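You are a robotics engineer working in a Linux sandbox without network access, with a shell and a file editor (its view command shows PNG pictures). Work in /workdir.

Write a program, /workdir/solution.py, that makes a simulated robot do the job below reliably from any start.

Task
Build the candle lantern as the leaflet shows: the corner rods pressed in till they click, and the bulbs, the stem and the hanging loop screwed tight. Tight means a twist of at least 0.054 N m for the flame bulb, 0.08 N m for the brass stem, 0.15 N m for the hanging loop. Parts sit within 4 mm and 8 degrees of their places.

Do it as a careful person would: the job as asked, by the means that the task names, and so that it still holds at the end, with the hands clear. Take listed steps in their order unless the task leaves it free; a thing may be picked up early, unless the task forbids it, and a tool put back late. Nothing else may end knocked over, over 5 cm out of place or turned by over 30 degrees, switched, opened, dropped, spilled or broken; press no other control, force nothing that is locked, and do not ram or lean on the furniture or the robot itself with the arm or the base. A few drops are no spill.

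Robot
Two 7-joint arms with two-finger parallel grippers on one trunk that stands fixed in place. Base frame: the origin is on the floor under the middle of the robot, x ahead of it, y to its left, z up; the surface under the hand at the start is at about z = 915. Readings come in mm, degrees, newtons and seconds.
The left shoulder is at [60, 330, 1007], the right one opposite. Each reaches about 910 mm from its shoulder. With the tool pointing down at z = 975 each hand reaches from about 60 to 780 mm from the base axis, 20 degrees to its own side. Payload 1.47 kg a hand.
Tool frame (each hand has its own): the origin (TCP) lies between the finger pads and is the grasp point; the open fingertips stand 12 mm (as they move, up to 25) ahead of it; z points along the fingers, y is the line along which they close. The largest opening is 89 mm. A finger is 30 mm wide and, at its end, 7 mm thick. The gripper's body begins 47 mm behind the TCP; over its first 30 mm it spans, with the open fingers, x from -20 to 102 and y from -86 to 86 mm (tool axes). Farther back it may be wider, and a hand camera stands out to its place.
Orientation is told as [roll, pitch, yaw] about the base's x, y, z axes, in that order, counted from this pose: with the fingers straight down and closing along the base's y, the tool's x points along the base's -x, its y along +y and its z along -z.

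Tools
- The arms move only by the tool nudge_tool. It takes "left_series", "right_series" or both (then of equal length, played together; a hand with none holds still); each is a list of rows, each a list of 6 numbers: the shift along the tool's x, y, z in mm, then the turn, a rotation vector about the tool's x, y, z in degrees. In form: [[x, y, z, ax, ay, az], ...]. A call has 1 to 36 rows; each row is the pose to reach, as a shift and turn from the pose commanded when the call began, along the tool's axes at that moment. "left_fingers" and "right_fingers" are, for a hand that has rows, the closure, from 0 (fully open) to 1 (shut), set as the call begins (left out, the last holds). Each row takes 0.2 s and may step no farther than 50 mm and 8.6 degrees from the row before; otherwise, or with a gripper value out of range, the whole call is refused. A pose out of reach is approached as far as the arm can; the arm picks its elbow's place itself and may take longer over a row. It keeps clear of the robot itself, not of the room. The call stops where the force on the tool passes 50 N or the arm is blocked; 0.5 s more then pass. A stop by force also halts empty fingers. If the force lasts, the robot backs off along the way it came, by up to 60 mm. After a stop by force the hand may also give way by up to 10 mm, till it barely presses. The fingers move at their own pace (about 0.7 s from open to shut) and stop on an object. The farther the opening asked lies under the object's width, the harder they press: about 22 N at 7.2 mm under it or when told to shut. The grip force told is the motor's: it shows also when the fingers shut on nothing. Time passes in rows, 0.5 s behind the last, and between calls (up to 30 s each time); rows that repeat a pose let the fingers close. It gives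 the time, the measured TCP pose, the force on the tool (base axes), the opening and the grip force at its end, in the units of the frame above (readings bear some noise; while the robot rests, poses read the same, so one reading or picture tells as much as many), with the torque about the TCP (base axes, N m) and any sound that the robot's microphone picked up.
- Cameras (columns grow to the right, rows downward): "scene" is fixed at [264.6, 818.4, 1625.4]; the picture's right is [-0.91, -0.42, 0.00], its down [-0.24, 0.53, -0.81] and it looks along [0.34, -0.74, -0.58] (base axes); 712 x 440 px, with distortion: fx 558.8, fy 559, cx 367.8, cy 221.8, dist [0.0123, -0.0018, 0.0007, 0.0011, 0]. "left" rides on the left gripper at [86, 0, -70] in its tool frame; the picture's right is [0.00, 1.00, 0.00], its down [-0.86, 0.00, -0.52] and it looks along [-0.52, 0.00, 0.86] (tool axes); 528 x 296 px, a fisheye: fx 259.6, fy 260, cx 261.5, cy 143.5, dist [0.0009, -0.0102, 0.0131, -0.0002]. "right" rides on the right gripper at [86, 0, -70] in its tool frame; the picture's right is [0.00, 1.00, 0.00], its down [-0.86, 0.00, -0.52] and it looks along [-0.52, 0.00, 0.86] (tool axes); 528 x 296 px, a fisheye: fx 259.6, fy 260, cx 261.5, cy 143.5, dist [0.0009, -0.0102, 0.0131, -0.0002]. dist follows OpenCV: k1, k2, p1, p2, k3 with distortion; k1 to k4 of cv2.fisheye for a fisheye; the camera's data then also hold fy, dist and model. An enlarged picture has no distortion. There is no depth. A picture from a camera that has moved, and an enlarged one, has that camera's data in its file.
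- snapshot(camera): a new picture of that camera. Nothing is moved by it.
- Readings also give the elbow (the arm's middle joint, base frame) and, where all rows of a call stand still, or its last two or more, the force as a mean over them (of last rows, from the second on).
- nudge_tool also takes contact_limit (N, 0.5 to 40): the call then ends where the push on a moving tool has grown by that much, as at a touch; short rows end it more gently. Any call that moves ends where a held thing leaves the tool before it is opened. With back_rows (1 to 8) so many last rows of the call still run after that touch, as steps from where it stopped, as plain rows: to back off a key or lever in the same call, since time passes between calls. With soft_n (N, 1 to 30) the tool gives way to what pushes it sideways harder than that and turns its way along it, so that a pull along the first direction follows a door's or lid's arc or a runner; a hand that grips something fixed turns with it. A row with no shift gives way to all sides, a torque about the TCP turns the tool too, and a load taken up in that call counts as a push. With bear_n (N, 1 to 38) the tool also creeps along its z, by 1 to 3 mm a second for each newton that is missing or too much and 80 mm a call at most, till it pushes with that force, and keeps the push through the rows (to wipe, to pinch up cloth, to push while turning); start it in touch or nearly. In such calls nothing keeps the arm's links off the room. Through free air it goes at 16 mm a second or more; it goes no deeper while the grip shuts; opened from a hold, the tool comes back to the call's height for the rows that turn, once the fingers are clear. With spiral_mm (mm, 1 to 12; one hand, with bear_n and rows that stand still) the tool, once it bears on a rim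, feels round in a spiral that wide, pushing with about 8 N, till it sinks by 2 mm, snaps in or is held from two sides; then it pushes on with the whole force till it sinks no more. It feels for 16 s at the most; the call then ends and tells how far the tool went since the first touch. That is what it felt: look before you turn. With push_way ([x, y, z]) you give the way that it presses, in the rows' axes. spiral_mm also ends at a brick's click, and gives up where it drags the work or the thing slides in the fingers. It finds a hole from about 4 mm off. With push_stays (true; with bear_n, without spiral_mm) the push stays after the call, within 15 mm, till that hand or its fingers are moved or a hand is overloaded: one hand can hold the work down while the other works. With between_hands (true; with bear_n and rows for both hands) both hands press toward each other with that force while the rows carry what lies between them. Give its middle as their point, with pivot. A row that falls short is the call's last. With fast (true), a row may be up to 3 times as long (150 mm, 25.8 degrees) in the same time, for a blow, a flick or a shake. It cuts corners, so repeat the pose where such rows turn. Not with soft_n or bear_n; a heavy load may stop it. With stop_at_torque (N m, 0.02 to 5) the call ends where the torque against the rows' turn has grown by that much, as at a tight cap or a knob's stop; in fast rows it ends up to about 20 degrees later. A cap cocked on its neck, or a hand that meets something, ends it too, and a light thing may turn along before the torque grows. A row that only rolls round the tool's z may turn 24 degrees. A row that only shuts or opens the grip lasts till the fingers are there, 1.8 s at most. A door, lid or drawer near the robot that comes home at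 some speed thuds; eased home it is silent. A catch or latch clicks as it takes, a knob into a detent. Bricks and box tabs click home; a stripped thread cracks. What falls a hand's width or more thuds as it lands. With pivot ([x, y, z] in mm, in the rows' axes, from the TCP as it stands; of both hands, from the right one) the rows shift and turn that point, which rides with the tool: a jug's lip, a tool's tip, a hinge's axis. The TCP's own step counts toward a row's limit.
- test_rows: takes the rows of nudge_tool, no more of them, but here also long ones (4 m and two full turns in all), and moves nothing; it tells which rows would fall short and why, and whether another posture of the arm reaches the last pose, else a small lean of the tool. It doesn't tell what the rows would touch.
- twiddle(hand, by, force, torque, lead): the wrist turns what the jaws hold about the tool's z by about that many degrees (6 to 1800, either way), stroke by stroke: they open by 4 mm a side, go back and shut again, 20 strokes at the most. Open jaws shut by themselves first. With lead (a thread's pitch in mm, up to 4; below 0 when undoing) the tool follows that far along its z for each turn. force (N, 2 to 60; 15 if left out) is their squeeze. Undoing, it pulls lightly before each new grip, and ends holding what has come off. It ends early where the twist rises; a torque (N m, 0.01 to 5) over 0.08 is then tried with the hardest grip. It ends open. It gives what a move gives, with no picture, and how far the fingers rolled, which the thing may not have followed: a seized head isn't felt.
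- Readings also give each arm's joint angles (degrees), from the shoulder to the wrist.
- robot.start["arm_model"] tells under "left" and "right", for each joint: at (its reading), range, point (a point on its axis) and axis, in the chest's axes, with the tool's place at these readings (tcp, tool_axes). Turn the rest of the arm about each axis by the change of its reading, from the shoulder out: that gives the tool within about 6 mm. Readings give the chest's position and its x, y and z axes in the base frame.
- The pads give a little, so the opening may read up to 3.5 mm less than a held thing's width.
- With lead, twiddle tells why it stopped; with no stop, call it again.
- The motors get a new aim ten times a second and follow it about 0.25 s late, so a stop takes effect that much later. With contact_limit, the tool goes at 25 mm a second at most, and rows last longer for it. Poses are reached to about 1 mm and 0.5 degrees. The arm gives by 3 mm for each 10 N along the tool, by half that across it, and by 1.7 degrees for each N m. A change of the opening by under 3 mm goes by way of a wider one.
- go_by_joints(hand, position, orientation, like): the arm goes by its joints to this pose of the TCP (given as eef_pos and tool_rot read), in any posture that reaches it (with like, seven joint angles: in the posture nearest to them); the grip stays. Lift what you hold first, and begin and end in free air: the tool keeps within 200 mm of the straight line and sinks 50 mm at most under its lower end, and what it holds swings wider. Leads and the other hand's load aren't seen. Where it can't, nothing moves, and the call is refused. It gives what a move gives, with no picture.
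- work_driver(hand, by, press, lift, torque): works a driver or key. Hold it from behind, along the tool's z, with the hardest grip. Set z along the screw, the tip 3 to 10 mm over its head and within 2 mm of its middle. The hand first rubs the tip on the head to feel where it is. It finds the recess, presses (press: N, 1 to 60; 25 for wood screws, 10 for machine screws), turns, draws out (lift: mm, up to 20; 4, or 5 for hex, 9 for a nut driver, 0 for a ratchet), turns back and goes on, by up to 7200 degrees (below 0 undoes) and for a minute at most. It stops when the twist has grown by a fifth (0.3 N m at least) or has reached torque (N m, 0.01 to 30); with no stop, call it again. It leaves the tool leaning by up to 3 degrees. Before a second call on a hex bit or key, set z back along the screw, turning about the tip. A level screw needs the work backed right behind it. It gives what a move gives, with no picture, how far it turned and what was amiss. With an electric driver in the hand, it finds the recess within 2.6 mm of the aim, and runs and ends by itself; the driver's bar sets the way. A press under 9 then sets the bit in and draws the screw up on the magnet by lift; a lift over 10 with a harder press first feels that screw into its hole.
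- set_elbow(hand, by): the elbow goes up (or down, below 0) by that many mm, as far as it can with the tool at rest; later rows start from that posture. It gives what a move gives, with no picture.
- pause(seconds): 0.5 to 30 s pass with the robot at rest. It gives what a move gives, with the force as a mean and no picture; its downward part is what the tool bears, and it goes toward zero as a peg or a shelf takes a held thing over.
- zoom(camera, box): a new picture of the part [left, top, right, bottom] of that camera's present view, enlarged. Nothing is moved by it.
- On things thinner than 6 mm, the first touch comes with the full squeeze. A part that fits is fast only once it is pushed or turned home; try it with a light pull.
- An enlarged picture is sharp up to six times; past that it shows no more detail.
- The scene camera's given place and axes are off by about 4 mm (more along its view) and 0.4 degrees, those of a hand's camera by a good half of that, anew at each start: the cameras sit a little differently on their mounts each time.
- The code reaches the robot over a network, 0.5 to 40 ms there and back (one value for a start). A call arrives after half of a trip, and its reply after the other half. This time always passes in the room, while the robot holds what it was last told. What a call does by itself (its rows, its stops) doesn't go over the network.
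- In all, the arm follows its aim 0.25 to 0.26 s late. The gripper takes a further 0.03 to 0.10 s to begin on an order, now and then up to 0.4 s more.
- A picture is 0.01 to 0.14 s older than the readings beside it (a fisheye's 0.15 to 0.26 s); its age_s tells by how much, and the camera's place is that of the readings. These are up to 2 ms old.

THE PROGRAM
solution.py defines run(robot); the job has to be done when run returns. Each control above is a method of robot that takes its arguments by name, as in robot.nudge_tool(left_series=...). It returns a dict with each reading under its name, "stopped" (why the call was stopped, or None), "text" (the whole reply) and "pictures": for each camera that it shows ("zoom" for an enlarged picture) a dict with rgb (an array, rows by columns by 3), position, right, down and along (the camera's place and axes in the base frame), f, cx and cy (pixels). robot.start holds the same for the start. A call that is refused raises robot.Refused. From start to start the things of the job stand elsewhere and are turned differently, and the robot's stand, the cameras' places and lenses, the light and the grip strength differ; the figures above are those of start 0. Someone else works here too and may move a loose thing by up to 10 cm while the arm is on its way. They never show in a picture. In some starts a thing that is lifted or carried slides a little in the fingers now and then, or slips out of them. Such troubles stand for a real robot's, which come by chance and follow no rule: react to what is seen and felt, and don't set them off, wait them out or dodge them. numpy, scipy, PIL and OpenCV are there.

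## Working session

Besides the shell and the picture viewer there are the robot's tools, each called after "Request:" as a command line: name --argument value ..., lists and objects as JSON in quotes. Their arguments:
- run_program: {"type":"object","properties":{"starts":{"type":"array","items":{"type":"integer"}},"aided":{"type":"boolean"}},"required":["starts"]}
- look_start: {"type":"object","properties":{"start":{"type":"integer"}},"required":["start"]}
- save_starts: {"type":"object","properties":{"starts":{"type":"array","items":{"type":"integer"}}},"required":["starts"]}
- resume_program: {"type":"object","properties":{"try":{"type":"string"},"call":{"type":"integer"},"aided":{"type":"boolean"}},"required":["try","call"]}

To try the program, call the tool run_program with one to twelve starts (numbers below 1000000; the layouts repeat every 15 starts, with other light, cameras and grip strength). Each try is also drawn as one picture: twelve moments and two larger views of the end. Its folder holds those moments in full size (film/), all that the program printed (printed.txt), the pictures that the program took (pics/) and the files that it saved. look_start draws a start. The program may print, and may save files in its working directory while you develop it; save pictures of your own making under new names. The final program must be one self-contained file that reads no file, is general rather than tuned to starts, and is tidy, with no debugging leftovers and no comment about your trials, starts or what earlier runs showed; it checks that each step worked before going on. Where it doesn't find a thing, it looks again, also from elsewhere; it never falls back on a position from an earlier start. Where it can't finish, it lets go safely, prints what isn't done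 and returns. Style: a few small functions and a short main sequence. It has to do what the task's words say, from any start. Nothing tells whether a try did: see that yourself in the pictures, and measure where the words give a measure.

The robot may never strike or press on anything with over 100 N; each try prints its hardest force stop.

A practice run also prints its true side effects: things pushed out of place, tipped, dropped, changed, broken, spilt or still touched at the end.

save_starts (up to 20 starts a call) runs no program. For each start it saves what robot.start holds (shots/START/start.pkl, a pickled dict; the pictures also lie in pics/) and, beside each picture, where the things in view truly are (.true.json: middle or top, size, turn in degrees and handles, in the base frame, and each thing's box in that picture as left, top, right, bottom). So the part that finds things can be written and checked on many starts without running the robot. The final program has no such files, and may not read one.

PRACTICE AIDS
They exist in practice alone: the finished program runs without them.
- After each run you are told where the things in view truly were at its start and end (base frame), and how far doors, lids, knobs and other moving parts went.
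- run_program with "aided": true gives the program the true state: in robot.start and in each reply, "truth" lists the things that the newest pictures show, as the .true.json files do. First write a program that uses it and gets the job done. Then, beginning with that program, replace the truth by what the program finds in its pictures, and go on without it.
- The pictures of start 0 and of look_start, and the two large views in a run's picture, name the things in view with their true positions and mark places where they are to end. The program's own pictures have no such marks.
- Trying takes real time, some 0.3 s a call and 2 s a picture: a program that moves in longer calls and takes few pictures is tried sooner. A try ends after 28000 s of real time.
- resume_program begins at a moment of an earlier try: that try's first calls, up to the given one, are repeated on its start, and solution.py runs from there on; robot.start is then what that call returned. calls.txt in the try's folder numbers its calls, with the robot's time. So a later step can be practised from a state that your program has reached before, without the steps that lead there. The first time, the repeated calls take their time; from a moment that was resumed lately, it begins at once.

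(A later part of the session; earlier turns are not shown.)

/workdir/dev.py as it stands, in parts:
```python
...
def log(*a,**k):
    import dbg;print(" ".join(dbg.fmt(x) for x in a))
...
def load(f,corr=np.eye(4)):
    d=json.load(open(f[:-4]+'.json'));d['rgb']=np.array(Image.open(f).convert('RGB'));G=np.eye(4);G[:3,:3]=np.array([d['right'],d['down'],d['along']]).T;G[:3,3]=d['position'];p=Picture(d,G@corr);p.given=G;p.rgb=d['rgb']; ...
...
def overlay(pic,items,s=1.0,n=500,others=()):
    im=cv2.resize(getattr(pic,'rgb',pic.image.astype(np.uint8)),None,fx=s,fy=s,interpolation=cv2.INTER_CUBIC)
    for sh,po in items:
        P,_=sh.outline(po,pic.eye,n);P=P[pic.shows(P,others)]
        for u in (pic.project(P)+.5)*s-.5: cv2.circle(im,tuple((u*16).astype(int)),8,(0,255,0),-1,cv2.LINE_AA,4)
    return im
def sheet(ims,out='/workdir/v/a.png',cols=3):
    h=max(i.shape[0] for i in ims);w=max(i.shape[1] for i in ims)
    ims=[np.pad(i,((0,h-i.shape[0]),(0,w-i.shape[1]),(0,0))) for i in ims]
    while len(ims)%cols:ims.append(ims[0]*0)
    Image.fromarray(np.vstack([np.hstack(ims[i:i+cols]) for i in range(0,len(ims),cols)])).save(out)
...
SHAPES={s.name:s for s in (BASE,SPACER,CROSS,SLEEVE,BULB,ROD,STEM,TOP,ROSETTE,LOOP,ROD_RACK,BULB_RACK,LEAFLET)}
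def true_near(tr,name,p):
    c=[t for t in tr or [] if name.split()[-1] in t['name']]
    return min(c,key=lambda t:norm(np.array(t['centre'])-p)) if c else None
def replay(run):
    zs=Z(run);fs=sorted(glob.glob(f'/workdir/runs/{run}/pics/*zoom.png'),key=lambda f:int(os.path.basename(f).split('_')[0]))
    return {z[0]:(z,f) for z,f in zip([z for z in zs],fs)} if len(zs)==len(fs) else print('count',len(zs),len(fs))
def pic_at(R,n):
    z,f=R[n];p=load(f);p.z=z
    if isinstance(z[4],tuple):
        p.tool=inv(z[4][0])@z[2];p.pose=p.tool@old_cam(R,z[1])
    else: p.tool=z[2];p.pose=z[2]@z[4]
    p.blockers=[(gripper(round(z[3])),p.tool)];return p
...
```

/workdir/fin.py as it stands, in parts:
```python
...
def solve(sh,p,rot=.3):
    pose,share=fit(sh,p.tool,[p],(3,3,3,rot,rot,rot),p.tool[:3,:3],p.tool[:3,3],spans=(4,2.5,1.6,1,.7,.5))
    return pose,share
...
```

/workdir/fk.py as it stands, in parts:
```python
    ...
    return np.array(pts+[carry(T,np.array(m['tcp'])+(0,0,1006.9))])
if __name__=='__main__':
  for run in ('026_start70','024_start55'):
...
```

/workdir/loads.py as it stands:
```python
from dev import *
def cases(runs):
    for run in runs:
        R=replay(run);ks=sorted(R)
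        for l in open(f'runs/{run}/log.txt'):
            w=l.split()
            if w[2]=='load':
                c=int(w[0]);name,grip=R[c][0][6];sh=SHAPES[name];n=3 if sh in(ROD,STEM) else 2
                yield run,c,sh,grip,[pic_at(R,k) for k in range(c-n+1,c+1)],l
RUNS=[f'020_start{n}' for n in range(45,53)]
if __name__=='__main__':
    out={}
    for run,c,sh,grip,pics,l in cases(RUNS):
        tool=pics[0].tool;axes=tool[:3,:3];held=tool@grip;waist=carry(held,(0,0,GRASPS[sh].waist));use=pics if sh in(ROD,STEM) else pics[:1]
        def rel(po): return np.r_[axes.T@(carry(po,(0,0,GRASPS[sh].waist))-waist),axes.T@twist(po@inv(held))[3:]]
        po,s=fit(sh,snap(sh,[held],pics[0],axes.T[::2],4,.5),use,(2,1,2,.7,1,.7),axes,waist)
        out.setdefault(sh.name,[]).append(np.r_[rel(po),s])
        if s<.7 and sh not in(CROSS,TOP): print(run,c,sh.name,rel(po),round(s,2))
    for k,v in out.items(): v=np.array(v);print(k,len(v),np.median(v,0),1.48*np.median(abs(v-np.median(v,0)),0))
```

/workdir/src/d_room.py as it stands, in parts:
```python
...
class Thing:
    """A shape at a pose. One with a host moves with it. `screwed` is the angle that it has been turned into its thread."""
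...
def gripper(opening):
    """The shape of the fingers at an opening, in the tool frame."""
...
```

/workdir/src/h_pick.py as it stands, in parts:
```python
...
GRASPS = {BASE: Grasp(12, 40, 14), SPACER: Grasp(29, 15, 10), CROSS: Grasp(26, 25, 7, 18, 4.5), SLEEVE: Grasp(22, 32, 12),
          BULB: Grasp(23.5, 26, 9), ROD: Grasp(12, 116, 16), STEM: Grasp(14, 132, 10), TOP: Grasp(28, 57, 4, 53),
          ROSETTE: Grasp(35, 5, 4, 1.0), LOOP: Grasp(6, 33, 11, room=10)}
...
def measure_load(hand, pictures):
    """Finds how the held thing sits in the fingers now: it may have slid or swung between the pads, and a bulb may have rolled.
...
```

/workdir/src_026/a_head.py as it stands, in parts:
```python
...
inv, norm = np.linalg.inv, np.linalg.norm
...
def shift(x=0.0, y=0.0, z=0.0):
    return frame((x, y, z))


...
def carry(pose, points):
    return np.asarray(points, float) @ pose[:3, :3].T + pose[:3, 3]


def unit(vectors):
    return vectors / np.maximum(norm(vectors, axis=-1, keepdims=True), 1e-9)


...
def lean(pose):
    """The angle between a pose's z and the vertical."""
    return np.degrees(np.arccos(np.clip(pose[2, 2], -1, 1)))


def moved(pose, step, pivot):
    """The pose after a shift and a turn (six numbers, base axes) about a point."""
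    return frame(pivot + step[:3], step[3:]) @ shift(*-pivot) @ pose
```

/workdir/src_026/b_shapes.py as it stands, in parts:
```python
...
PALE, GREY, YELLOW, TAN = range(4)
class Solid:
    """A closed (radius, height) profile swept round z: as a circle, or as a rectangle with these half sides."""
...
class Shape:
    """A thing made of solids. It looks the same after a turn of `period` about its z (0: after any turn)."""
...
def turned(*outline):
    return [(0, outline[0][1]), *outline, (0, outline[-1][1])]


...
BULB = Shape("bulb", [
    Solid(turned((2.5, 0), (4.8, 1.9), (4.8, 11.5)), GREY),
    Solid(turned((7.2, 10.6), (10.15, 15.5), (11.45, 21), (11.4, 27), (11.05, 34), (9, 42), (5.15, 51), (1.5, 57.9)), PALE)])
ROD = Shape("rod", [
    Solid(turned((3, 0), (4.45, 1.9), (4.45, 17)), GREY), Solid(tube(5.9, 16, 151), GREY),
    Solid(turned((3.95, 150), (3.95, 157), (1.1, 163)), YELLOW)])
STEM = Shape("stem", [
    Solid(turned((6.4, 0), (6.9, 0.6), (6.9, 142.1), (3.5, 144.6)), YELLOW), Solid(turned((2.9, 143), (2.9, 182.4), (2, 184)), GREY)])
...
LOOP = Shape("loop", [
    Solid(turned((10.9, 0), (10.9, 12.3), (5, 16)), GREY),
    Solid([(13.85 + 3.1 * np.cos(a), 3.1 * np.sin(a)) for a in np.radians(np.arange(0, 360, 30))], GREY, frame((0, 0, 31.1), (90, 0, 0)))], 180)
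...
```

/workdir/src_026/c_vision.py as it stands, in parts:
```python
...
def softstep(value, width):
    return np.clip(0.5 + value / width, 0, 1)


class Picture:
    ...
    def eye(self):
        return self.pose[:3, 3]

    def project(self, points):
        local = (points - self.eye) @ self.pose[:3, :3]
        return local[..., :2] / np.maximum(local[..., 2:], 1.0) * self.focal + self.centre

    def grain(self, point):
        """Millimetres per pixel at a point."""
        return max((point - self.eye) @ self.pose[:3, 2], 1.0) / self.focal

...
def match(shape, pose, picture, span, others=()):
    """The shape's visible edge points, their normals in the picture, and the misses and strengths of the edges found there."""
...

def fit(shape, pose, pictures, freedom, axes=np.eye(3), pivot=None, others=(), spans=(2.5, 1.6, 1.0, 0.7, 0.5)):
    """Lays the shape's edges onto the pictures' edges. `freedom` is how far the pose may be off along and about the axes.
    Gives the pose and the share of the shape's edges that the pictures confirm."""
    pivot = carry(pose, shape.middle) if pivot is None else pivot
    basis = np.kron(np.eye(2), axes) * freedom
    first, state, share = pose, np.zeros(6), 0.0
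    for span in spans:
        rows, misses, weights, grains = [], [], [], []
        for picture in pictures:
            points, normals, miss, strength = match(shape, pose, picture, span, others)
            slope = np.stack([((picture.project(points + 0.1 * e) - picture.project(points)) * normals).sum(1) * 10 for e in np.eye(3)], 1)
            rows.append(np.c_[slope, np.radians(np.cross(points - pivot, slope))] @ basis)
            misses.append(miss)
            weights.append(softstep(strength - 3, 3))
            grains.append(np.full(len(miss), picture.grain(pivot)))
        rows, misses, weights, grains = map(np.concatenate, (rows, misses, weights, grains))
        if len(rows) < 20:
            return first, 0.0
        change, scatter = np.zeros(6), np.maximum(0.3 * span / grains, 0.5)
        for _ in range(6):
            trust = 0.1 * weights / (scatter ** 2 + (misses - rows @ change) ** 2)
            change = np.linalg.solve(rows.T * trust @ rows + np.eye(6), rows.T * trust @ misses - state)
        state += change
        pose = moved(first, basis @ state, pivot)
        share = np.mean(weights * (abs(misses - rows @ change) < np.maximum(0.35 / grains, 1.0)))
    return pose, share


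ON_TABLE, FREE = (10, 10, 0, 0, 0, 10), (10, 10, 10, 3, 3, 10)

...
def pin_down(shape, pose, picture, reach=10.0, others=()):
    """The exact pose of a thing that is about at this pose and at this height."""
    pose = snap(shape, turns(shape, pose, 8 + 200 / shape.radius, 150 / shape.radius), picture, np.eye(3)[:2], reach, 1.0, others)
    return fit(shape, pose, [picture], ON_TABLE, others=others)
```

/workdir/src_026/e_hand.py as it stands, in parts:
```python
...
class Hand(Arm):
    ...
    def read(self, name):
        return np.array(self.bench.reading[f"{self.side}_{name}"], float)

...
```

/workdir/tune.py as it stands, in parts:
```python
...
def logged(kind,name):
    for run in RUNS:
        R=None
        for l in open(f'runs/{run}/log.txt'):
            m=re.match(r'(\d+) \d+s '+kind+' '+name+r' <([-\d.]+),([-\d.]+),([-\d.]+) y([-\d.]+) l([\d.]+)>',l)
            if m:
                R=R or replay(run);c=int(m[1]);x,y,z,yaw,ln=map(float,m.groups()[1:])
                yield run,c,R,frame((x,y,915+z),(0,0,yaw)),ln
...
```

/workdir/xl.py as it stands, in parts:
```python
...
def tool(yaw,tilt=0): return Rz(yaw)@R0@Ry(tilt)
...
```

View /workdir/v/a.png

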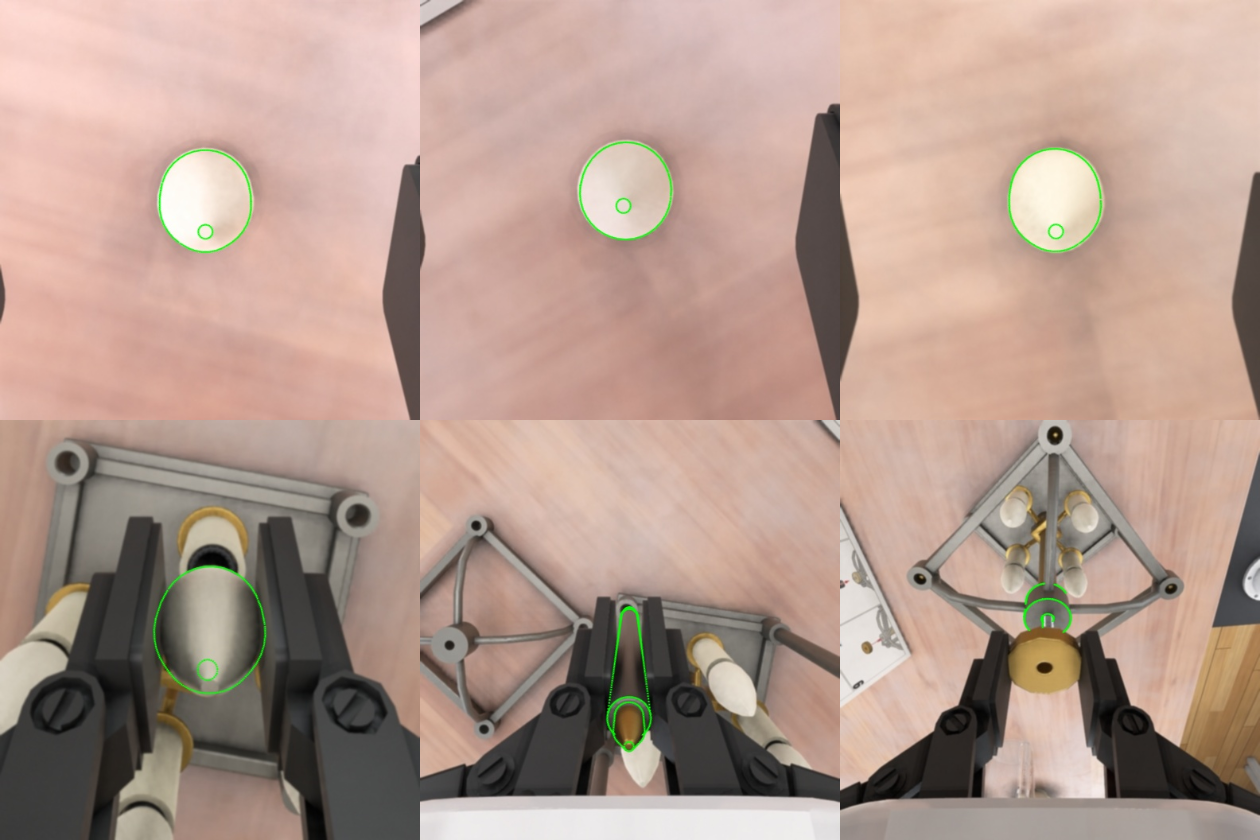

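```bash
cd /workdir && cat tune.py; cat > bulbs.py <<'E'
from dev import *
C=[]
for run in sorted(os.listdir('runs')):
    if not run.startswith('027'): continue
    R=replay(run)
    for l in open(f'runs/{run}/log.txt'):
        w=l.split()
        if w[2] in('locate','check','load') and w[3]=='bulb':
            c=int(w[0]);k=c-(w[2]=='load');z=R[k][0];p=pic_at(R,k)
            if w[2]=='load': pose=p.tool@z[6][1]
            else:
                cands=[po for n,po in z[7] if n=='bulb']
                pose=min(cands,key=lambda po:norm(p.project(carry(po,BULB.middle))-np.array(p.image.shape[1::-1])/2))
            t=true_near(z[5],'bulb',carry(pose,BULB.middle))
            C.append((run,c,w[2],p.name,p.pose,p.tool,z[3],pose,t,[(n,po) for n,po in z[7] if norm(po[:3,3]-pose[:3,3])>1]))
pickle.dump(C,open('bulbs.pkl','wb'))
for c in C:
    if c[2]=='load': print(c[0],c[1],c[2],np.array(c[8]['centre'])-carry(c[7],(0,0,29)) if c[8] else None,c[8] and c[8]['tilt'],round(lean(c[7])))
E
python3 bulbs.py
```

```text
from loads import *
from scipy.optimize import minimize
def score(sh,po,pics,others=()):
    t=[]
    for p in pics:
        P,n,m,st=match(sh,po,p,.8,others)
        if len(P): t.append(softstep(st-2,3)*np.exp(-(m*p.grain(P.mean(0))/.3)**2))
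    return np.concatenate(t).mean()
def tune(make,v,C,rounds=3,step=.6,log=True):
    # C: list of dict(pose,pics,freedom,axes,others)
    def ev(v,keep=False):
        sh=make(*v);s=[]
        for c in C:
            po,_=fit(sh,c['pose'],c['pics'],c['freedom'],c['axes'],others=c.get('others',()),spans=(1.0,.6))
            s.append(score(sh,po,c['pics'],c.get('others',())))
            if keep:c['pose']=po
        return np.mean(s)
    v=np.array(v,float);ev(v,True);best=ev(v,True);print(v,best)
    for r in range(rounds):
        for i in range(len(v)):
            e=np.eye(len(v))[i]*step;a,b=ev(v-e),ev(v+e)
            d=np.clip((b-a)/(2*(2*best-a-b)),-1.5,1.5) if 2*best>a+b else np.sign(b-a)
            s=ev(v+d*e)
            if s>best: v=v+d*e;best=ev(v,True)
        print(v,round(best,3),flush=True);step*=.6
    return v
def held_cases(shape,sh,freedom,skip=()):
    C=[]
    for run,c,s,grip,pics,l in cases(RUNS):
        if s is not shape or (run[-2:],c) in skip: continue
        tool=pics[0].tool;axes=tool[:3,:3];held=tool@grip;use=pics[::2] if s in(ROD,STEM) else pics[:1]
        waist=carry(held,(0,0,GRASPS[s].waist))
        H=[fit(sh,snap(sh,[moved(shift(*(k*held[:3,2]))@held,np.r_[0,0,0,a*axes[:,1]],waist) for a in(-1,0,1)],use[0],axes.T[::2],4,.5),use,freedom,axes,waist) for k in(0,-6,-12)]
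        po,share=max(H,key=lambda h:h[1]);C.append(dict(pose=po,pics=use,freedom=freedom,axes=axes,tag=(run[-2:],c),held=held,share=share))
    return C
def crop(p,pt,r,items,s):
    u=p.project(pt);im=overlay(p,items,s*p.grain(pt),900);sc=s*p.grain(pt);c=(u*sc).astype(int);K=int(r*s)
    return np.pad(im,((K,K),(K,K),(0,0)))[max(c[1],0):c[1]+2*K,max(c[0],0):c[0]+2*K]
def logged(kind,name):
    for run in RUNS:
        R=None
        for l in open(f'runs/{run}/log.txt'):
            m=re.match(r'(\d+) \d+s '+kind+' '+name+r' <([-\d.]+),([-\d.]+),([-\d.]+) y([-\d.]+) l([\d.]+)>',l)
            if m:
                R=R or replay(run);c=int(m[1]);x,y,z,yaw,ln=map(float,m.groups()[1:])
                yield run,c,R,frame((x,y,915+z),(0,0,yaw)),ln
def table_cases(shape,sh):
    C=[]
    for run,c,R,po,ln in logged('locate',shape.name):
        p=pic_at(R,c);others=[(SHAPES[n],q) for n,q in p.z[7] if n in SHAPES and 15<norm(q[:3,3]-po[:3,3])<200]
        if ln>30: po=po@spin(y=ln);fr=(3,3,2,1,1,2)
        else: po[2,3]=915;fr=(3,3,.1,0,0,3)
        po,s=fit(sh,pin_down(sh,po,p,6,others)[0],[p],fr,others=others)
        if s>.55:C.append(dict(pose=po,pics=[p],freedom=fr,axes=np.eye(3),others=others,tag=(run[-2:],c),share=s))
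    return C
def pinned(shape,sh,roll=.5,least=.7):
    C=[c for c in held_cases(shape,sh,(3,.3,3,roll,.1,.3)) if c['share']>least]
    for c in C:
        a=(c['axes'].T@twist(c['pose']@inv(c['held']))[3:])[1];c['pose']=moved(c['pose'],np.r_[0,0,0,-a*c['axes'][:,1]],carry(c['pose'],(0,0,GRASPS[shape].waist)));c['freedom']=(3,.3,3,roll,.02,.3)
    return C
def swings(sh,C): print('swing',np.array([(c['axes'].T@twist(fit(sh,c['pose'],c['pics'],(3,.3,3,2,3,.3),c['axes'])[0]@inv(c['held']))[3:])[1] for c in C]))
027_start105 216 load [0.11 1.49 1.01] 3 0
027_start105 245 load [-0.14 -0.29 -0.3 ] 0 0
027_start105 275 load [-0.79 -0.53  0.5 ] 1 0
027_start105 304 load [-0.85 -0.31  0.2 ] 1 0
027_start107 212 load [-0.93  0.71  0.4 ] 0 0
027_start107 248 load [-1.1  -1.11  0.1 ] 1 0
027_start107 282 load [-1.11  0.92  0.1 ] 1 0
027_start107 311 load [-0.83 -0.9  -0.5 ] 2 2
027_start108 220 load [-0.56  1.28  1.47] 4 0
027_start108 252 load [-0.49  0.35 -0.  ] 1 0
027_start108 282 load [-0.74 -0.26 -0.4 ] 0 0
027_start108 311 load [-1.45 -1.02 -0.1 ] 1 0
027_start111 236 load [-1.24  0.66 -0.46] 1 0
027_start111 265 load [-0.57  0.8  -0.  ] 1 0
027_start111 295 load [-0.49  0.48 -0.1 ] 0 0
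027_start111 322 load [ 0.39 -0.57  0.4 ] 1 0
027_start113 225 load [-0.32  0.2   0.5 ] 1 0
027_start113 252 load [-0.28 -0.17 -0.2 ] 1 0
027_start113 276 load [-0.2   0.87  0.1 ] 0 0
027_start113 304 load [-0.48 -0.84  0.2 ] 0 0
027_start114 214 load [-0.59  0.09  0.1 ] 0 0
027_start114 240 load [-0.94 -0.63  0.1 ] 1 0
027_start114 264 load [-0.99 -0.8   0.3 ] 1 0
027_start114 291 load [-0.86  1.63 -0.4 ] 1 0
027_start115 194 load [-0.52  0.22  0.5 ] 1 0
027_start115 223 load [-0.33  0.09  0.4 ] 0 0
027_start115 252 load [-0.85 -0.91 -0.1 ] 0 0
027_start115 305 load [ 0.74 -0.68  0.1 ] 1 0
027_start118 230 load [-1.2  -0.98  0.2 ] 1 0
027_start118 255 load [-0.78 -0.48  0.  ] 1 0
027_start118 282 load [-0.6   0.13  0.2 ] 0 0
027_start118 359 load [-0.16 -1.13  0.4 ] 0 0
```

```bash
cd /workdir && cat > bt.py <<'E'
from tune import *
D=pickle.load(open('bulbs.pkl','rb'));C=[]
for run,c,kind,name,pp,tool,op,pose,t,oth in D:
    if kind=='check' and len(C)%3: continue
    p=load(name);p.pose=pp;p.blockers=[(gripper(round(op)),tool)]
    view=np.degrees(np.arccos(unit(p.eye-carry(pose,BULB.middle))@pose[:3,2]))
    if kind=='load':
        ax=pose[:3,2];ac=unit(np.cross(tool[:3,1],ax));axes=np.c_[ac,np.cross(ax,ac),ax];fr=(1.5,.5,.05,2.5,.3,0)
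    else:
        axes=np.eye(3);fr=(3,3,0,.3,.3,3*(lean(pose)>30))
        if kind=='check': fr=(2,2,0,2,2,0)
        pose=pin_down(BULB,pose,p,5)[0]
    C.append(dict(pose=pose,pics=[p],freedom=fr,axes=axes,tag=(run[-3:],c,kind,round(view))))
def make(*v):
    return Shape('bulb',[BULB.solids[0],Solid(turned((v[0],10.6),(v[1],15.5),(v[2],21),(v[3],27),(v[4],34),(v[5],42),(v[6],51),(1.5,v[7])),PALE)])
def report(sh):
    o=[]
    for c in C:
        po,s=fit(sh,c['pose'],c['pics'],c['freedom'],c['axes'])
        p=c['pics'][0];P,n,m,st=match(sh,po,p,.8);out=np.sign(((p.project(P)-p.project(carry(po,sh.middle)))*n).sum(1));h=carry(inv(po),P)[:,2];d=m*out*p.grain(P.mean(0))
        o.append((c['tag'][2],c['tag'][3],round(s,2),*[np.round(np.median(d[(st>3)&(h>a)&(h<=b)]),2) if ((st>3)&(h>a)&(h<=b)).sum()>4 else np.nan for a,b in((10,15),(15,20),(20,26),(26,33),(33,42),(42,50),(50,60))]))
    return o
if __name__=='__main__':
    o=report(BULB)
    for r in sorted(o): print(*r)
E
python3 bt.py | awk 'NR%2' 
```

```text
check 8 0.67 nan nan 0.17 0.76 0.23 nan -0.16
check 18 0.72 nan -0.01 0.21 0.56 0.23 0.01 -0.01
check 29 0.84 nan 0.01 0.21 0.53 0.19 0.05 -0.0
check 31 0.82 nan -0.01 0.2 0.49 0.25 0.07 -0.02
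check 32 0.85 nan -0.03 0.17 0.47 0.12 0.07 -0.01
check 32 0.89 nan -0.02 0.13 0.46 0.15 0.07 -0.01
check 33 0.77 nan 0.01 0.33 0.59 0.3 0.18 -0.02
check 33 0.83 nan -0.02 0.2 0.5 0.19 0.08 -0.09
check 33 0.86 nan -0.04 0.14 0.47 0.1 0.05 -0.0
check 33 0.87 nan -0.03 0.18 0.47 0.14 0.04 -0.04
check 33 0.89 nan -0.02 0.09 0.43 0.11 0.03 -0.02
check 34 0.83 nan -0.01 0.24 0.47 0.21 0.07 -0.02
check 34 0.91 nan -0.02 0.04 0.16 -0.03 -0.08 0.02
load 18 0.84 nan nan 0.03 -0.45 0.11 0.02 -0.01
load 27 0.92 nan -0.03 0.02 0.03 0.17 -0.05 0.0
load 41 0.98 0.01 0.08 0.02 0.07 0.04 0.06 0.02
load 45 0.95 -0.02 0.13 0.02 0.03 0.05 -0.01 0.0
load 46 0.92 -0.02 -0.01 -0.12 -0.03 0.02 -0.0 -0.03
load 46 0.95 -0.02 -0.06 -0.05 -0.02 -0.0 -0.01 -0.08
load 46 0.95 -0.0 0.02 0.0 0.03 0.05 0.01 -0.02
load 46 0.96 0.0 0.01 -0.02 0.02 0.07 0.02 -0.02
load 46 0.96 0.04 -0.0 -0.01 0.04 0.04 0.01 0.0
load 46 0.97 -0.02 -0.01 -0.05 -0.07 0.02 0.01 -0.01
load 46 0.97 0.02 -0.0 -0.05 -0.03 0.03 0.04 -0.0
load 47 0.87 -0.03 -0.02 -0.07 -0.01 0.04 -0.03 -0.08
load 47 0.94 0.0 -0.06 -0.04 0.0 -0.01 -0.05 -0.03
load 47 0.97 -0.02 -0.02 -0.01 -0.01 0.03 -0.02 -0.0
load 52 0.85 -0.02 -0.04 0.13 0.49 0.02 -0.01 -0.04
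load 89 0.82 -0.14 -0.04 -0.14 0.18 -0.05 0.16 0.19
locate 7 0.55 nan nan 0.37 0.19 0.18 nan 0.01
locate 13 0.65 nan nan 0.14 0.48 0.29 nan -0.01
locate 18 0.72 nan 0.08 0.15 0.57 0.26 nan -0.04
locate 28 0.84 nan 0.06 0.24 0.49 0.23 0.09 0.03
locate 29 0.77 nan 0.08 0.24 0.5 0.22 0.18 0.03
locate 29 0.79 nan 0.05 0.18 0.49 0.18 0.13 0.04
locate 29 0.8 nan 0.04 0.2 0.51 0.19 0.1 0.02
locate 29 0.81 nan 0.04 0.2 0.51 0.17 0.1 0.03
locate 29 0.82 nan 0.04 0.18 0.5 0.18 0.12 0.03
locate 30 0.78 nan 0.03 0.2 0.48 0.17 0.09 0.02
locate 30 0.79 nan 0.05 0.23 0.52 0.2 0.1 0.04
locate 30 0.8 nan 0.03 0.21 0.53 0.19 0.12 0.03
locate 30 0.82 nan 0.1 0.26 0.51 0.23 0.07 0.05
locate 30 0.83 nan 0.05 0.23 0.48 0.18 0.09 0.02
locate 31 0.82 nan 0.06 0.22 0.46 0.19 0.08 0.04
locate 41 0.75 0.06 0.2 0.4 0.56 0.26 0.16 -0.0
locate 91 0.88 -0.04 0.05 0.21 0.29 -0.03 -0.08 -0.17
locate 116 0.69 0.1 0.34 0.29 0.51 0.17 0.15 0.04
```

```bash
cd /workdir && python3 - <<'E'
def sub(f,a,b):
    s=open(f).read();assert s.count(a)==1,(f,a,s.count(a));open(f,'w').write(s.replace(a,b))
sub('src/b_shapes.py','(7.2, 10.6), (10.15, 15.5), (11.45, 21), (11.4, 27), (11.05, 34), (9, 42), (5.15, 51), (1.5, 57.9)','(7.25, 10.6), (10.2, 15.5), (11.5, 21), (11.95, 28), (11.35, 34), (9.1, 42), (5.2, 51), (1.5, 57.9)')
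E
python3 bt.py | awk 'NR%4==1'
cat > ml.py <<'E'
import dev
from dev import *
import types
from multiprocessing import Pool
dev.log=lambda *a,**k:None
def cases(prefix):
    for run in sorted(os.listdir('runs')):
        if not run.startswith(prefix): continue
        R=replay(run);fresh=False
        for l in open(f'runs/{run}/log.txt'):
            w=l.split()
            if w[2]=='took': fresh=True
            if w[2]=='load' and fresh:
                fresh=False;c=int(w[0]);name,grip=R[c][0][6];n=3 if name in('rod','stem') else 2
                yield run,c,name,grip,{k:R[k] for k in range(c-n+1,c+1)}
def one(case):
    run,c,name,grip,R=case;sh=SHAPES[name];pics=[pic_at(R,k) for k in sorted(R)];use=pics if sh in(ROD,STEM) else pics[:1]
    tool=pics[0].tool;held=tool@grip;waist=carry(held,(0,0,GRASPS[sh].waist));y=tool[:3,1];x=unit(np.cross(y,held[:3,2]))
    t=true_near(pics[0].z[5],name,carry(held,sh.middle));terr=np.array(t['centre'])-carry(held,sh.middle) if t else np.full(3,np.nan)
    out=[]
    for prior in (held,shift(z=6.5)@held,moved(held,np.r_[0,0,0,-7*y+(sh is BULB)*8*x],waist)):
        h=types.SimpleNamespace(pose=tool,load=Thing(sh,inv(tool)@prior),camera=inv(tool)@pics[0].pose)
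        measure_load(h,use);d=(tool@h.load.pose-held)[:3,3];out.append([d@x,d@y,d[2]])
    view=np.degrees(np.arccos(unit(pics[0].eye-carry(held,sh.middle))@held[:3,2]))
    return name,run[-3:],c,round(view),np.array([terr@x,terr@y,terr[2]]),np.array(out)
if __name__=='__main__':
    names=sys.argv[2:]
    C=[c for c in cases(sys.argv[1]) if not names or c[2] in names]
    with Pool(2) as p: O=p.map(one,C,1)
    pickle.dump(O,open('ml.pkl','wb'))
    for name in dict.fromkeys(o[0] for o in O):
        V=np.array([o[5] for o in O if o[0]==name]);T=np.array([o[4] for o in O if o[0]==name])
        print(name,len(V),'truth',np.nanmedian(T,0),np.nanstd(T,0),'plain',np.median(V[:,0],0),V[:,0].std(0),'slid-plain',np.sqrt(((V[:,1]-V[:,0])**2).mean(0)),'swung-plain',np.sqrt(((V[:,2]-V[:,0])**2).mean(0)))
        for o in O:
            if o[0]==name and (abs(o[5][0]).max()>1.8 or abs(o[5][1:,:2]-o[5][0,:2]).max()>1.5 or abs(o[5][1:,2]).max()>3): print('   ',*o[1:5],*o[5].round(1))
E
time python3 ml.py 027
```

```text
check 8 0.96 nan nan 0.03 -0.02 0.01 nan -0.01
check 29 0.96 nan 0.0 0.08 0.01 -0.04 0.01 0.02
check 32 0.94 nan -0.03 0.05 -0.02 -0.02 -0.02 0.02
check 33 0.91 nan -0.03 0.01 -0.11 -0.14 -0.06 0.01
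check 33 0.94 nan -0.02 0.08 0.01 0.01 0.06 0.0
check 33 0.96 nan -0.01 0.21 0.09 0.08 0.08 0.0
check 34 0.94 nan -0.01 0.21 0.12 0.07 0.1 -0.18
load 27 0.85 nan -0.04 -0.02 -0.3 -0.03 -0.15 0.03
load 45 0.89 -0.03 0.04 -0.06 -0.38 -0.16 -0.04 -0.01
load 46 0.89 -0.07 -0.03 -0.02 0.18 -0.14 -0.08 -0.03
load 46 0.9 -0.04 -0.0 -0.06 0.18 -0.11 -0.08 -0.01
load 46 0.91 -0.02 -0.03 -0.11 -0.31 -0.13 -0.03 -0.02
load 47 0.83 -0.04 -0.1 -0.03 0.26 -0.15 -0.13 -0.04
load 47 0.91 -0.03 -0.05 -0.07 0.15 -0.18 -0.1 -0.03
load 89 0.85 -0.15 -0.08 -0.11 0.06 -0.04 0.04 0.32
locate 13 0.97 nan nan 0.07 0.02 0.09 0.2 0.01
locate 28 0.96 nan 0.03 0.12 -0.01 -0.03 0.03 0.05
locate 29 0.93 nan 0.02 0.11 -0.03 -0.03 0.05 0.04
locate 29 0.94 nan 0.06 0.15 0.01 -0.02 0.05 0.1
locate 30 0.92 nan 0.01 0.11 0.01 -0.04 0.0 0.03
locate 30 0.93 nan 0.03 0.11 -0.01 -0.03 0.05 0.04
locate 30 0.97 nan 0.04 0.15 0.01 -0.02 0.04 0.05
locate 41 0.96 0.02 0.17 0.23 0.09 0.04 0.05 0.01
locate 116 0.73 0.08 0.14 0.23 0.12 0.03 0.06 0.09
spacer 8 truth [0.88 0.22 0.2 ] [0.82 0.32 0.38] plain [ 0.08  0.02 -0.31] [0.74 0.05 0.11] slid-plain [0.08 0.01 0.08] swung-plain [0.03 0.01 0.03]
cross 8 truth [ 0.95  0.04 -0.25] [0.58 0.24 2.36] plain [-0.08  0.03 -0.22] [0.28 0.04 2.18] slid-plain [0.04 0.01 0.04] swung-plain [0.03 0.   0.03]
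    114 132 46 [ 0.68 -0.09 -7.2 ] [ 0.  -0.  -6.8] [ 0.1 -0.  -6.9] [ 0.1 -0.  -6.9]
sleeve 32 truth [0.63 0.06 0.19] [0.39 0.32 0.48] plain [-0.44 -0.    0.22] [0.34 0.07 0.38] slid-plain [0.07 0.01 0.09] swung-plain [0.03 0.   0.05]
bulb 32 truth [ 0.94 -0.06  0.15] [0.46 0.27 0.4 ] plain [ 0.33 -0.02 -0.61] [1.05 0.39 0.73] slid-plain [0.44 0.06 0.36] swung-plain [1.24 0.21 1.73]
    105 216 89 [1.49 0.11 1.06] [ 2.4  0.2 -0.2] [ 1.9  0.2 -0.1] [ 5.4  0.1 -0.7]
    108 220 89 [1.37 0.3  1.52] [ 2.8 -1.5  0.2] [ 0.7 -1.4  0.5] [ 4.5 -1.3 -0.2]
    111 322 52 [0.63 0.28 0.45] [-0.1  0.4 -0.3] [-0.2  0.4 -0.1] [-4.4  0.   5.1]
    118 359 20 [ 1.07 -0.41  0.45] [-4.2 -0.7  3. ] [-4.2 -0.9  3.4] [-0.1  0.3 -4.6]
rod 32 truth [0.4  0.25 0.3 ] [37.58 50.83 18.21] plain [ 0.11  0.05 -0.58] [0.77 0.33 2.34] slid-plain [0.53 0.06 1.06] swung-plain [0.37 0.05 0.75]
    105 429 23 [0.39 0.76 0.09] [ 0.8  0.3 -2.2] [0.  0.4 1.5] [0.3 0.3 0.4]
    107 343 38 [ 0.33  0.09 -1.3 ] [ 0.3 -0.1 -2.8] [ 0.4 -0.1 -2.9] [ 0.3 -0.1 -2.8]
    107 400 23 [ 0.12 -0.04  0.47] [-1.   0.5  0.8] [-3.   0.2  1. ] [-3.   0.2  0.8]
    108 391 37 [0.79 0.37 0.9 ] [ 0.8 -0.4 -1.4] [-0.8 -0.2  2. ] [ 0.9 -0.5 -1.9]
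    113 387 33 [  0.16  -0.47 -12.51] [  1.4   0.2 -13.3] [  1.3   0.2 -13. ] [  1.4   0.2 -13. ]
    114 372 33 [ 1.55 -0.54  0.98] [ 2.  -0.7 -0.5] [ 1.9 -0.7 -0.3] [ 2.  -0.7 -0.4]
stem 8 truth [nan nan nan] [nan nan nan] plain [-0.93 -0.11 -0.88] [0.56 0.32 0.64] slid-plain [0.97 0.04 2.9 ] swung-plain [0.37 0.02 1.24]
    107 420 27 [nan nan nan] [-0.9 -0.5 -1.9] [-1.4 -0.5  0.1] [-0.3 -0.5 -4.2]
    108 429 35 [nan nan nan] [ 0.5  0.1 -1.1] [ 3.  -0.   6.1] [ 0.5  0.1 -1.1]
top frame 8 truth [ 0.92  0.08 -0.  ] [0.44 0.28 0.27] plain [-0.11  0.03 -0.56] [0.39 0.08 0.15] slid-plain [0.02 0.   0.03] swung-plain [0.01 0.   0.01]
rosette 8 truth [ 0.93  0.17 -0.2 ] [0.36 0.3  0.18] plain [-0.24 -0.01  0.12] [0.56 0.06 0.49] slid-plain [0.35 0.03 0.35] swung-plain [0.54 0.02 0.51]
loop 8 truth [nan nan nan] [nan nan nan] plain [ 0.21  0.01 -0.45] [0.1  0.09 1.59] slid-plain [1.05 0.16 6.88] swung-plain [6.57 0.29 1.83]
    105 580 43 [nan nan nan] [ 0.3  0.2 -0.3] [ 3.2 -0.3 15. ] [14.4 -0.6 -5. ]
    108 488 44 [nan nan nan] [ 0.   0.1 -0.9] [ 0.2 -0.  11.2] [-0.1  0.1 -0.5]
    113 488 43 [nan nan nan] [ 0.3 -0.1 -0.5] [ 0.6 -0.1 -1. ] [12.4 -0.4 -2.6]
    114 469 43 [nan nan nan] [ 0.3 -0.1 -5.1] [ 0.3 -0.1 -5.1] [ 0.6 -0.1 -5.7]/workdir/ml.py:33: RuntimeWarning: All-NaN slice encountered
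  print(name,len(V),'truth',np.nanmedian(T,0),np.nanstd(T,0),'plain',np.median(V[:,0],0),V[:,0].std(0),'slid-plain',np.sqrt(((V[:,1]-V[:,0])**2).mean(0)),'swung-plain',np.sqrt(((V[:,2]-V[:,0])**2).mean(0)))
numpy/lib/_nanfunctions_impl.py:2015: RuntimeWarning: Degrees of freedom <= 0 for slice.
  var = nanvar(a, axis=axis, dtype=dtype, out=out, ddof=ddof,

real	2m38.859s
user	5m9.534s
sys	0m1.763s
```

```bash
cd /workdir && cp src/c_vision.py /tmp/c_vision0.py && python3 - <<'E'
def sub(f,a,b):
    s=open(f).read();assert s.count(a)==1,(f,a,s.count(a));open(f,'w').write(s.replace(a,b))
f='src/c_vision.py'
s=open(f).read()
a=s.index('def fit(');b=s.index('ON_TABLE, FREE')
s=s[:a]+'''def fit(shape, pose, pictures, freedom, axes=np.eye(3), pivot=None, others=(), spans=(2.5, 1.6, 1.0, 0.7, 0.5), swell=0.0):
    """Lays the shape's edges onto the pictures' edges. `freedom` is how far the pose may be off along and about the axes,
    and `swell` by what share the shape may seem larger or smaller. Gives the pose and the share of the edges that are confirmed."""
    pivot = carry(pose, shape.middle) if pivot is None else pivot
    basis = np.kron(np.eye(2), axes) * freedom
    first, state, share = pose, np.zeros(6), 0.0
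    for span in spans:
        rows, misses, weights, grains = [], [], [], []
        for picture in pictures:
            points, normals, miss, strength = match(shape, pose, picture, span, others)
            slope = np.stack([((picture.project(points + 0.1 * e) - picture.project(points)) * normals).sum(1) * 10 for e in np.eye(3)], 1)
            rows.append(np.c_[np.c_[slope, np.radians(np.cross(points - pivot, slope))] @ basis, swell * ((points - pivot) * slope).sum(1)])
            misses.append(miss)
            weights.append(softstep(strength - 3, 3))
            grains.append(np.full(len(miss), picture.grain(pivot)))
        rows, misses, weights, grains = map(np.concatenate, (rows, misses, weights, grains))
        if len(rows) < 20:
            return first, 0.0
        change, scatter = np.zeros(7), np.maximum(0.3 * span / grains, 0.5)
        for _ in range(6):
            trust = 0.1 * weights / (scatter ** 2 + (misses - rows @ change) ** 2)
            change = np.linalg.solve(rows.T * trust @ rows + np.eye(7), rows.T * trust @ misses - np.r_[state, 0])
        state += change[:6]
        pose = moved(first, basis @ state, pivot)
        share = np.mean(weights * (abs(misses - rows @ change) < np.maximum(0.35 / grains, 1.0)))
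    return pose, share


'''+s[b:]
open(f,'w').write(s)
E
cat > lt.py <<'E'
from tune import *
import ml
C=[]
for run,c,name,grip,R in ml.cases('027'):
    if name!='loop': continue
    p=pic_at(R,min(R));held=p.tool@grip
    if run.endswith('114'): held=shift(z=-5.2)@held
    ax=held[:3,2];ac=unit(np.cross(p.tool[:3,1],ax));axes=np.c_[ac,np.cross(ax,ac),ax]
    C.append(dict(pose=held,pics=[p],freedom=(1,.3,.02,.5,.05,.5),axes=axes,tag=run))
if __name__=='__main__':
    ims=[]
    for c in C:
        po,s=fit(LOOP,c['pose'],c['pics'],c['freedom'],c['axes']);print(c['tag'],c['axes'].T@(po-c['pose'])[:3,3],s)
        p=c['pics'][0];im=overlay(p,[(LOOP,po)],1.6,260);u=(p.project(carry(po,LOOP.middle))*1.6).astype(int);ims.append(im[max(u[1]-330,0):u[1]+370,u[0]-150:u[0]+150])
    sheet(ims[:5],cols=5)
E
python3 lt.py
```

```text
027_start105 [ 0.01  0.18 -0.  ] 0.6316978
027_start107 [0.4  0.14 0.  ] 0.7465909
027_start108 [-0.58  0.07 -0.  ] 0.699225
027_start111 [-0.24 -0.06 -0.  ] 0.8087908
027_start113 [-0.11 -0.09 -0.  ] 0.75582516
027_start114 [ 0.29 -0.07 -0.  ] 0.7916207
027_start115 [-0.51 -0.03 -0.  ] 0.7342576
027_start118 [ 0.08  0.04 -0.  ] 0.8590122
```

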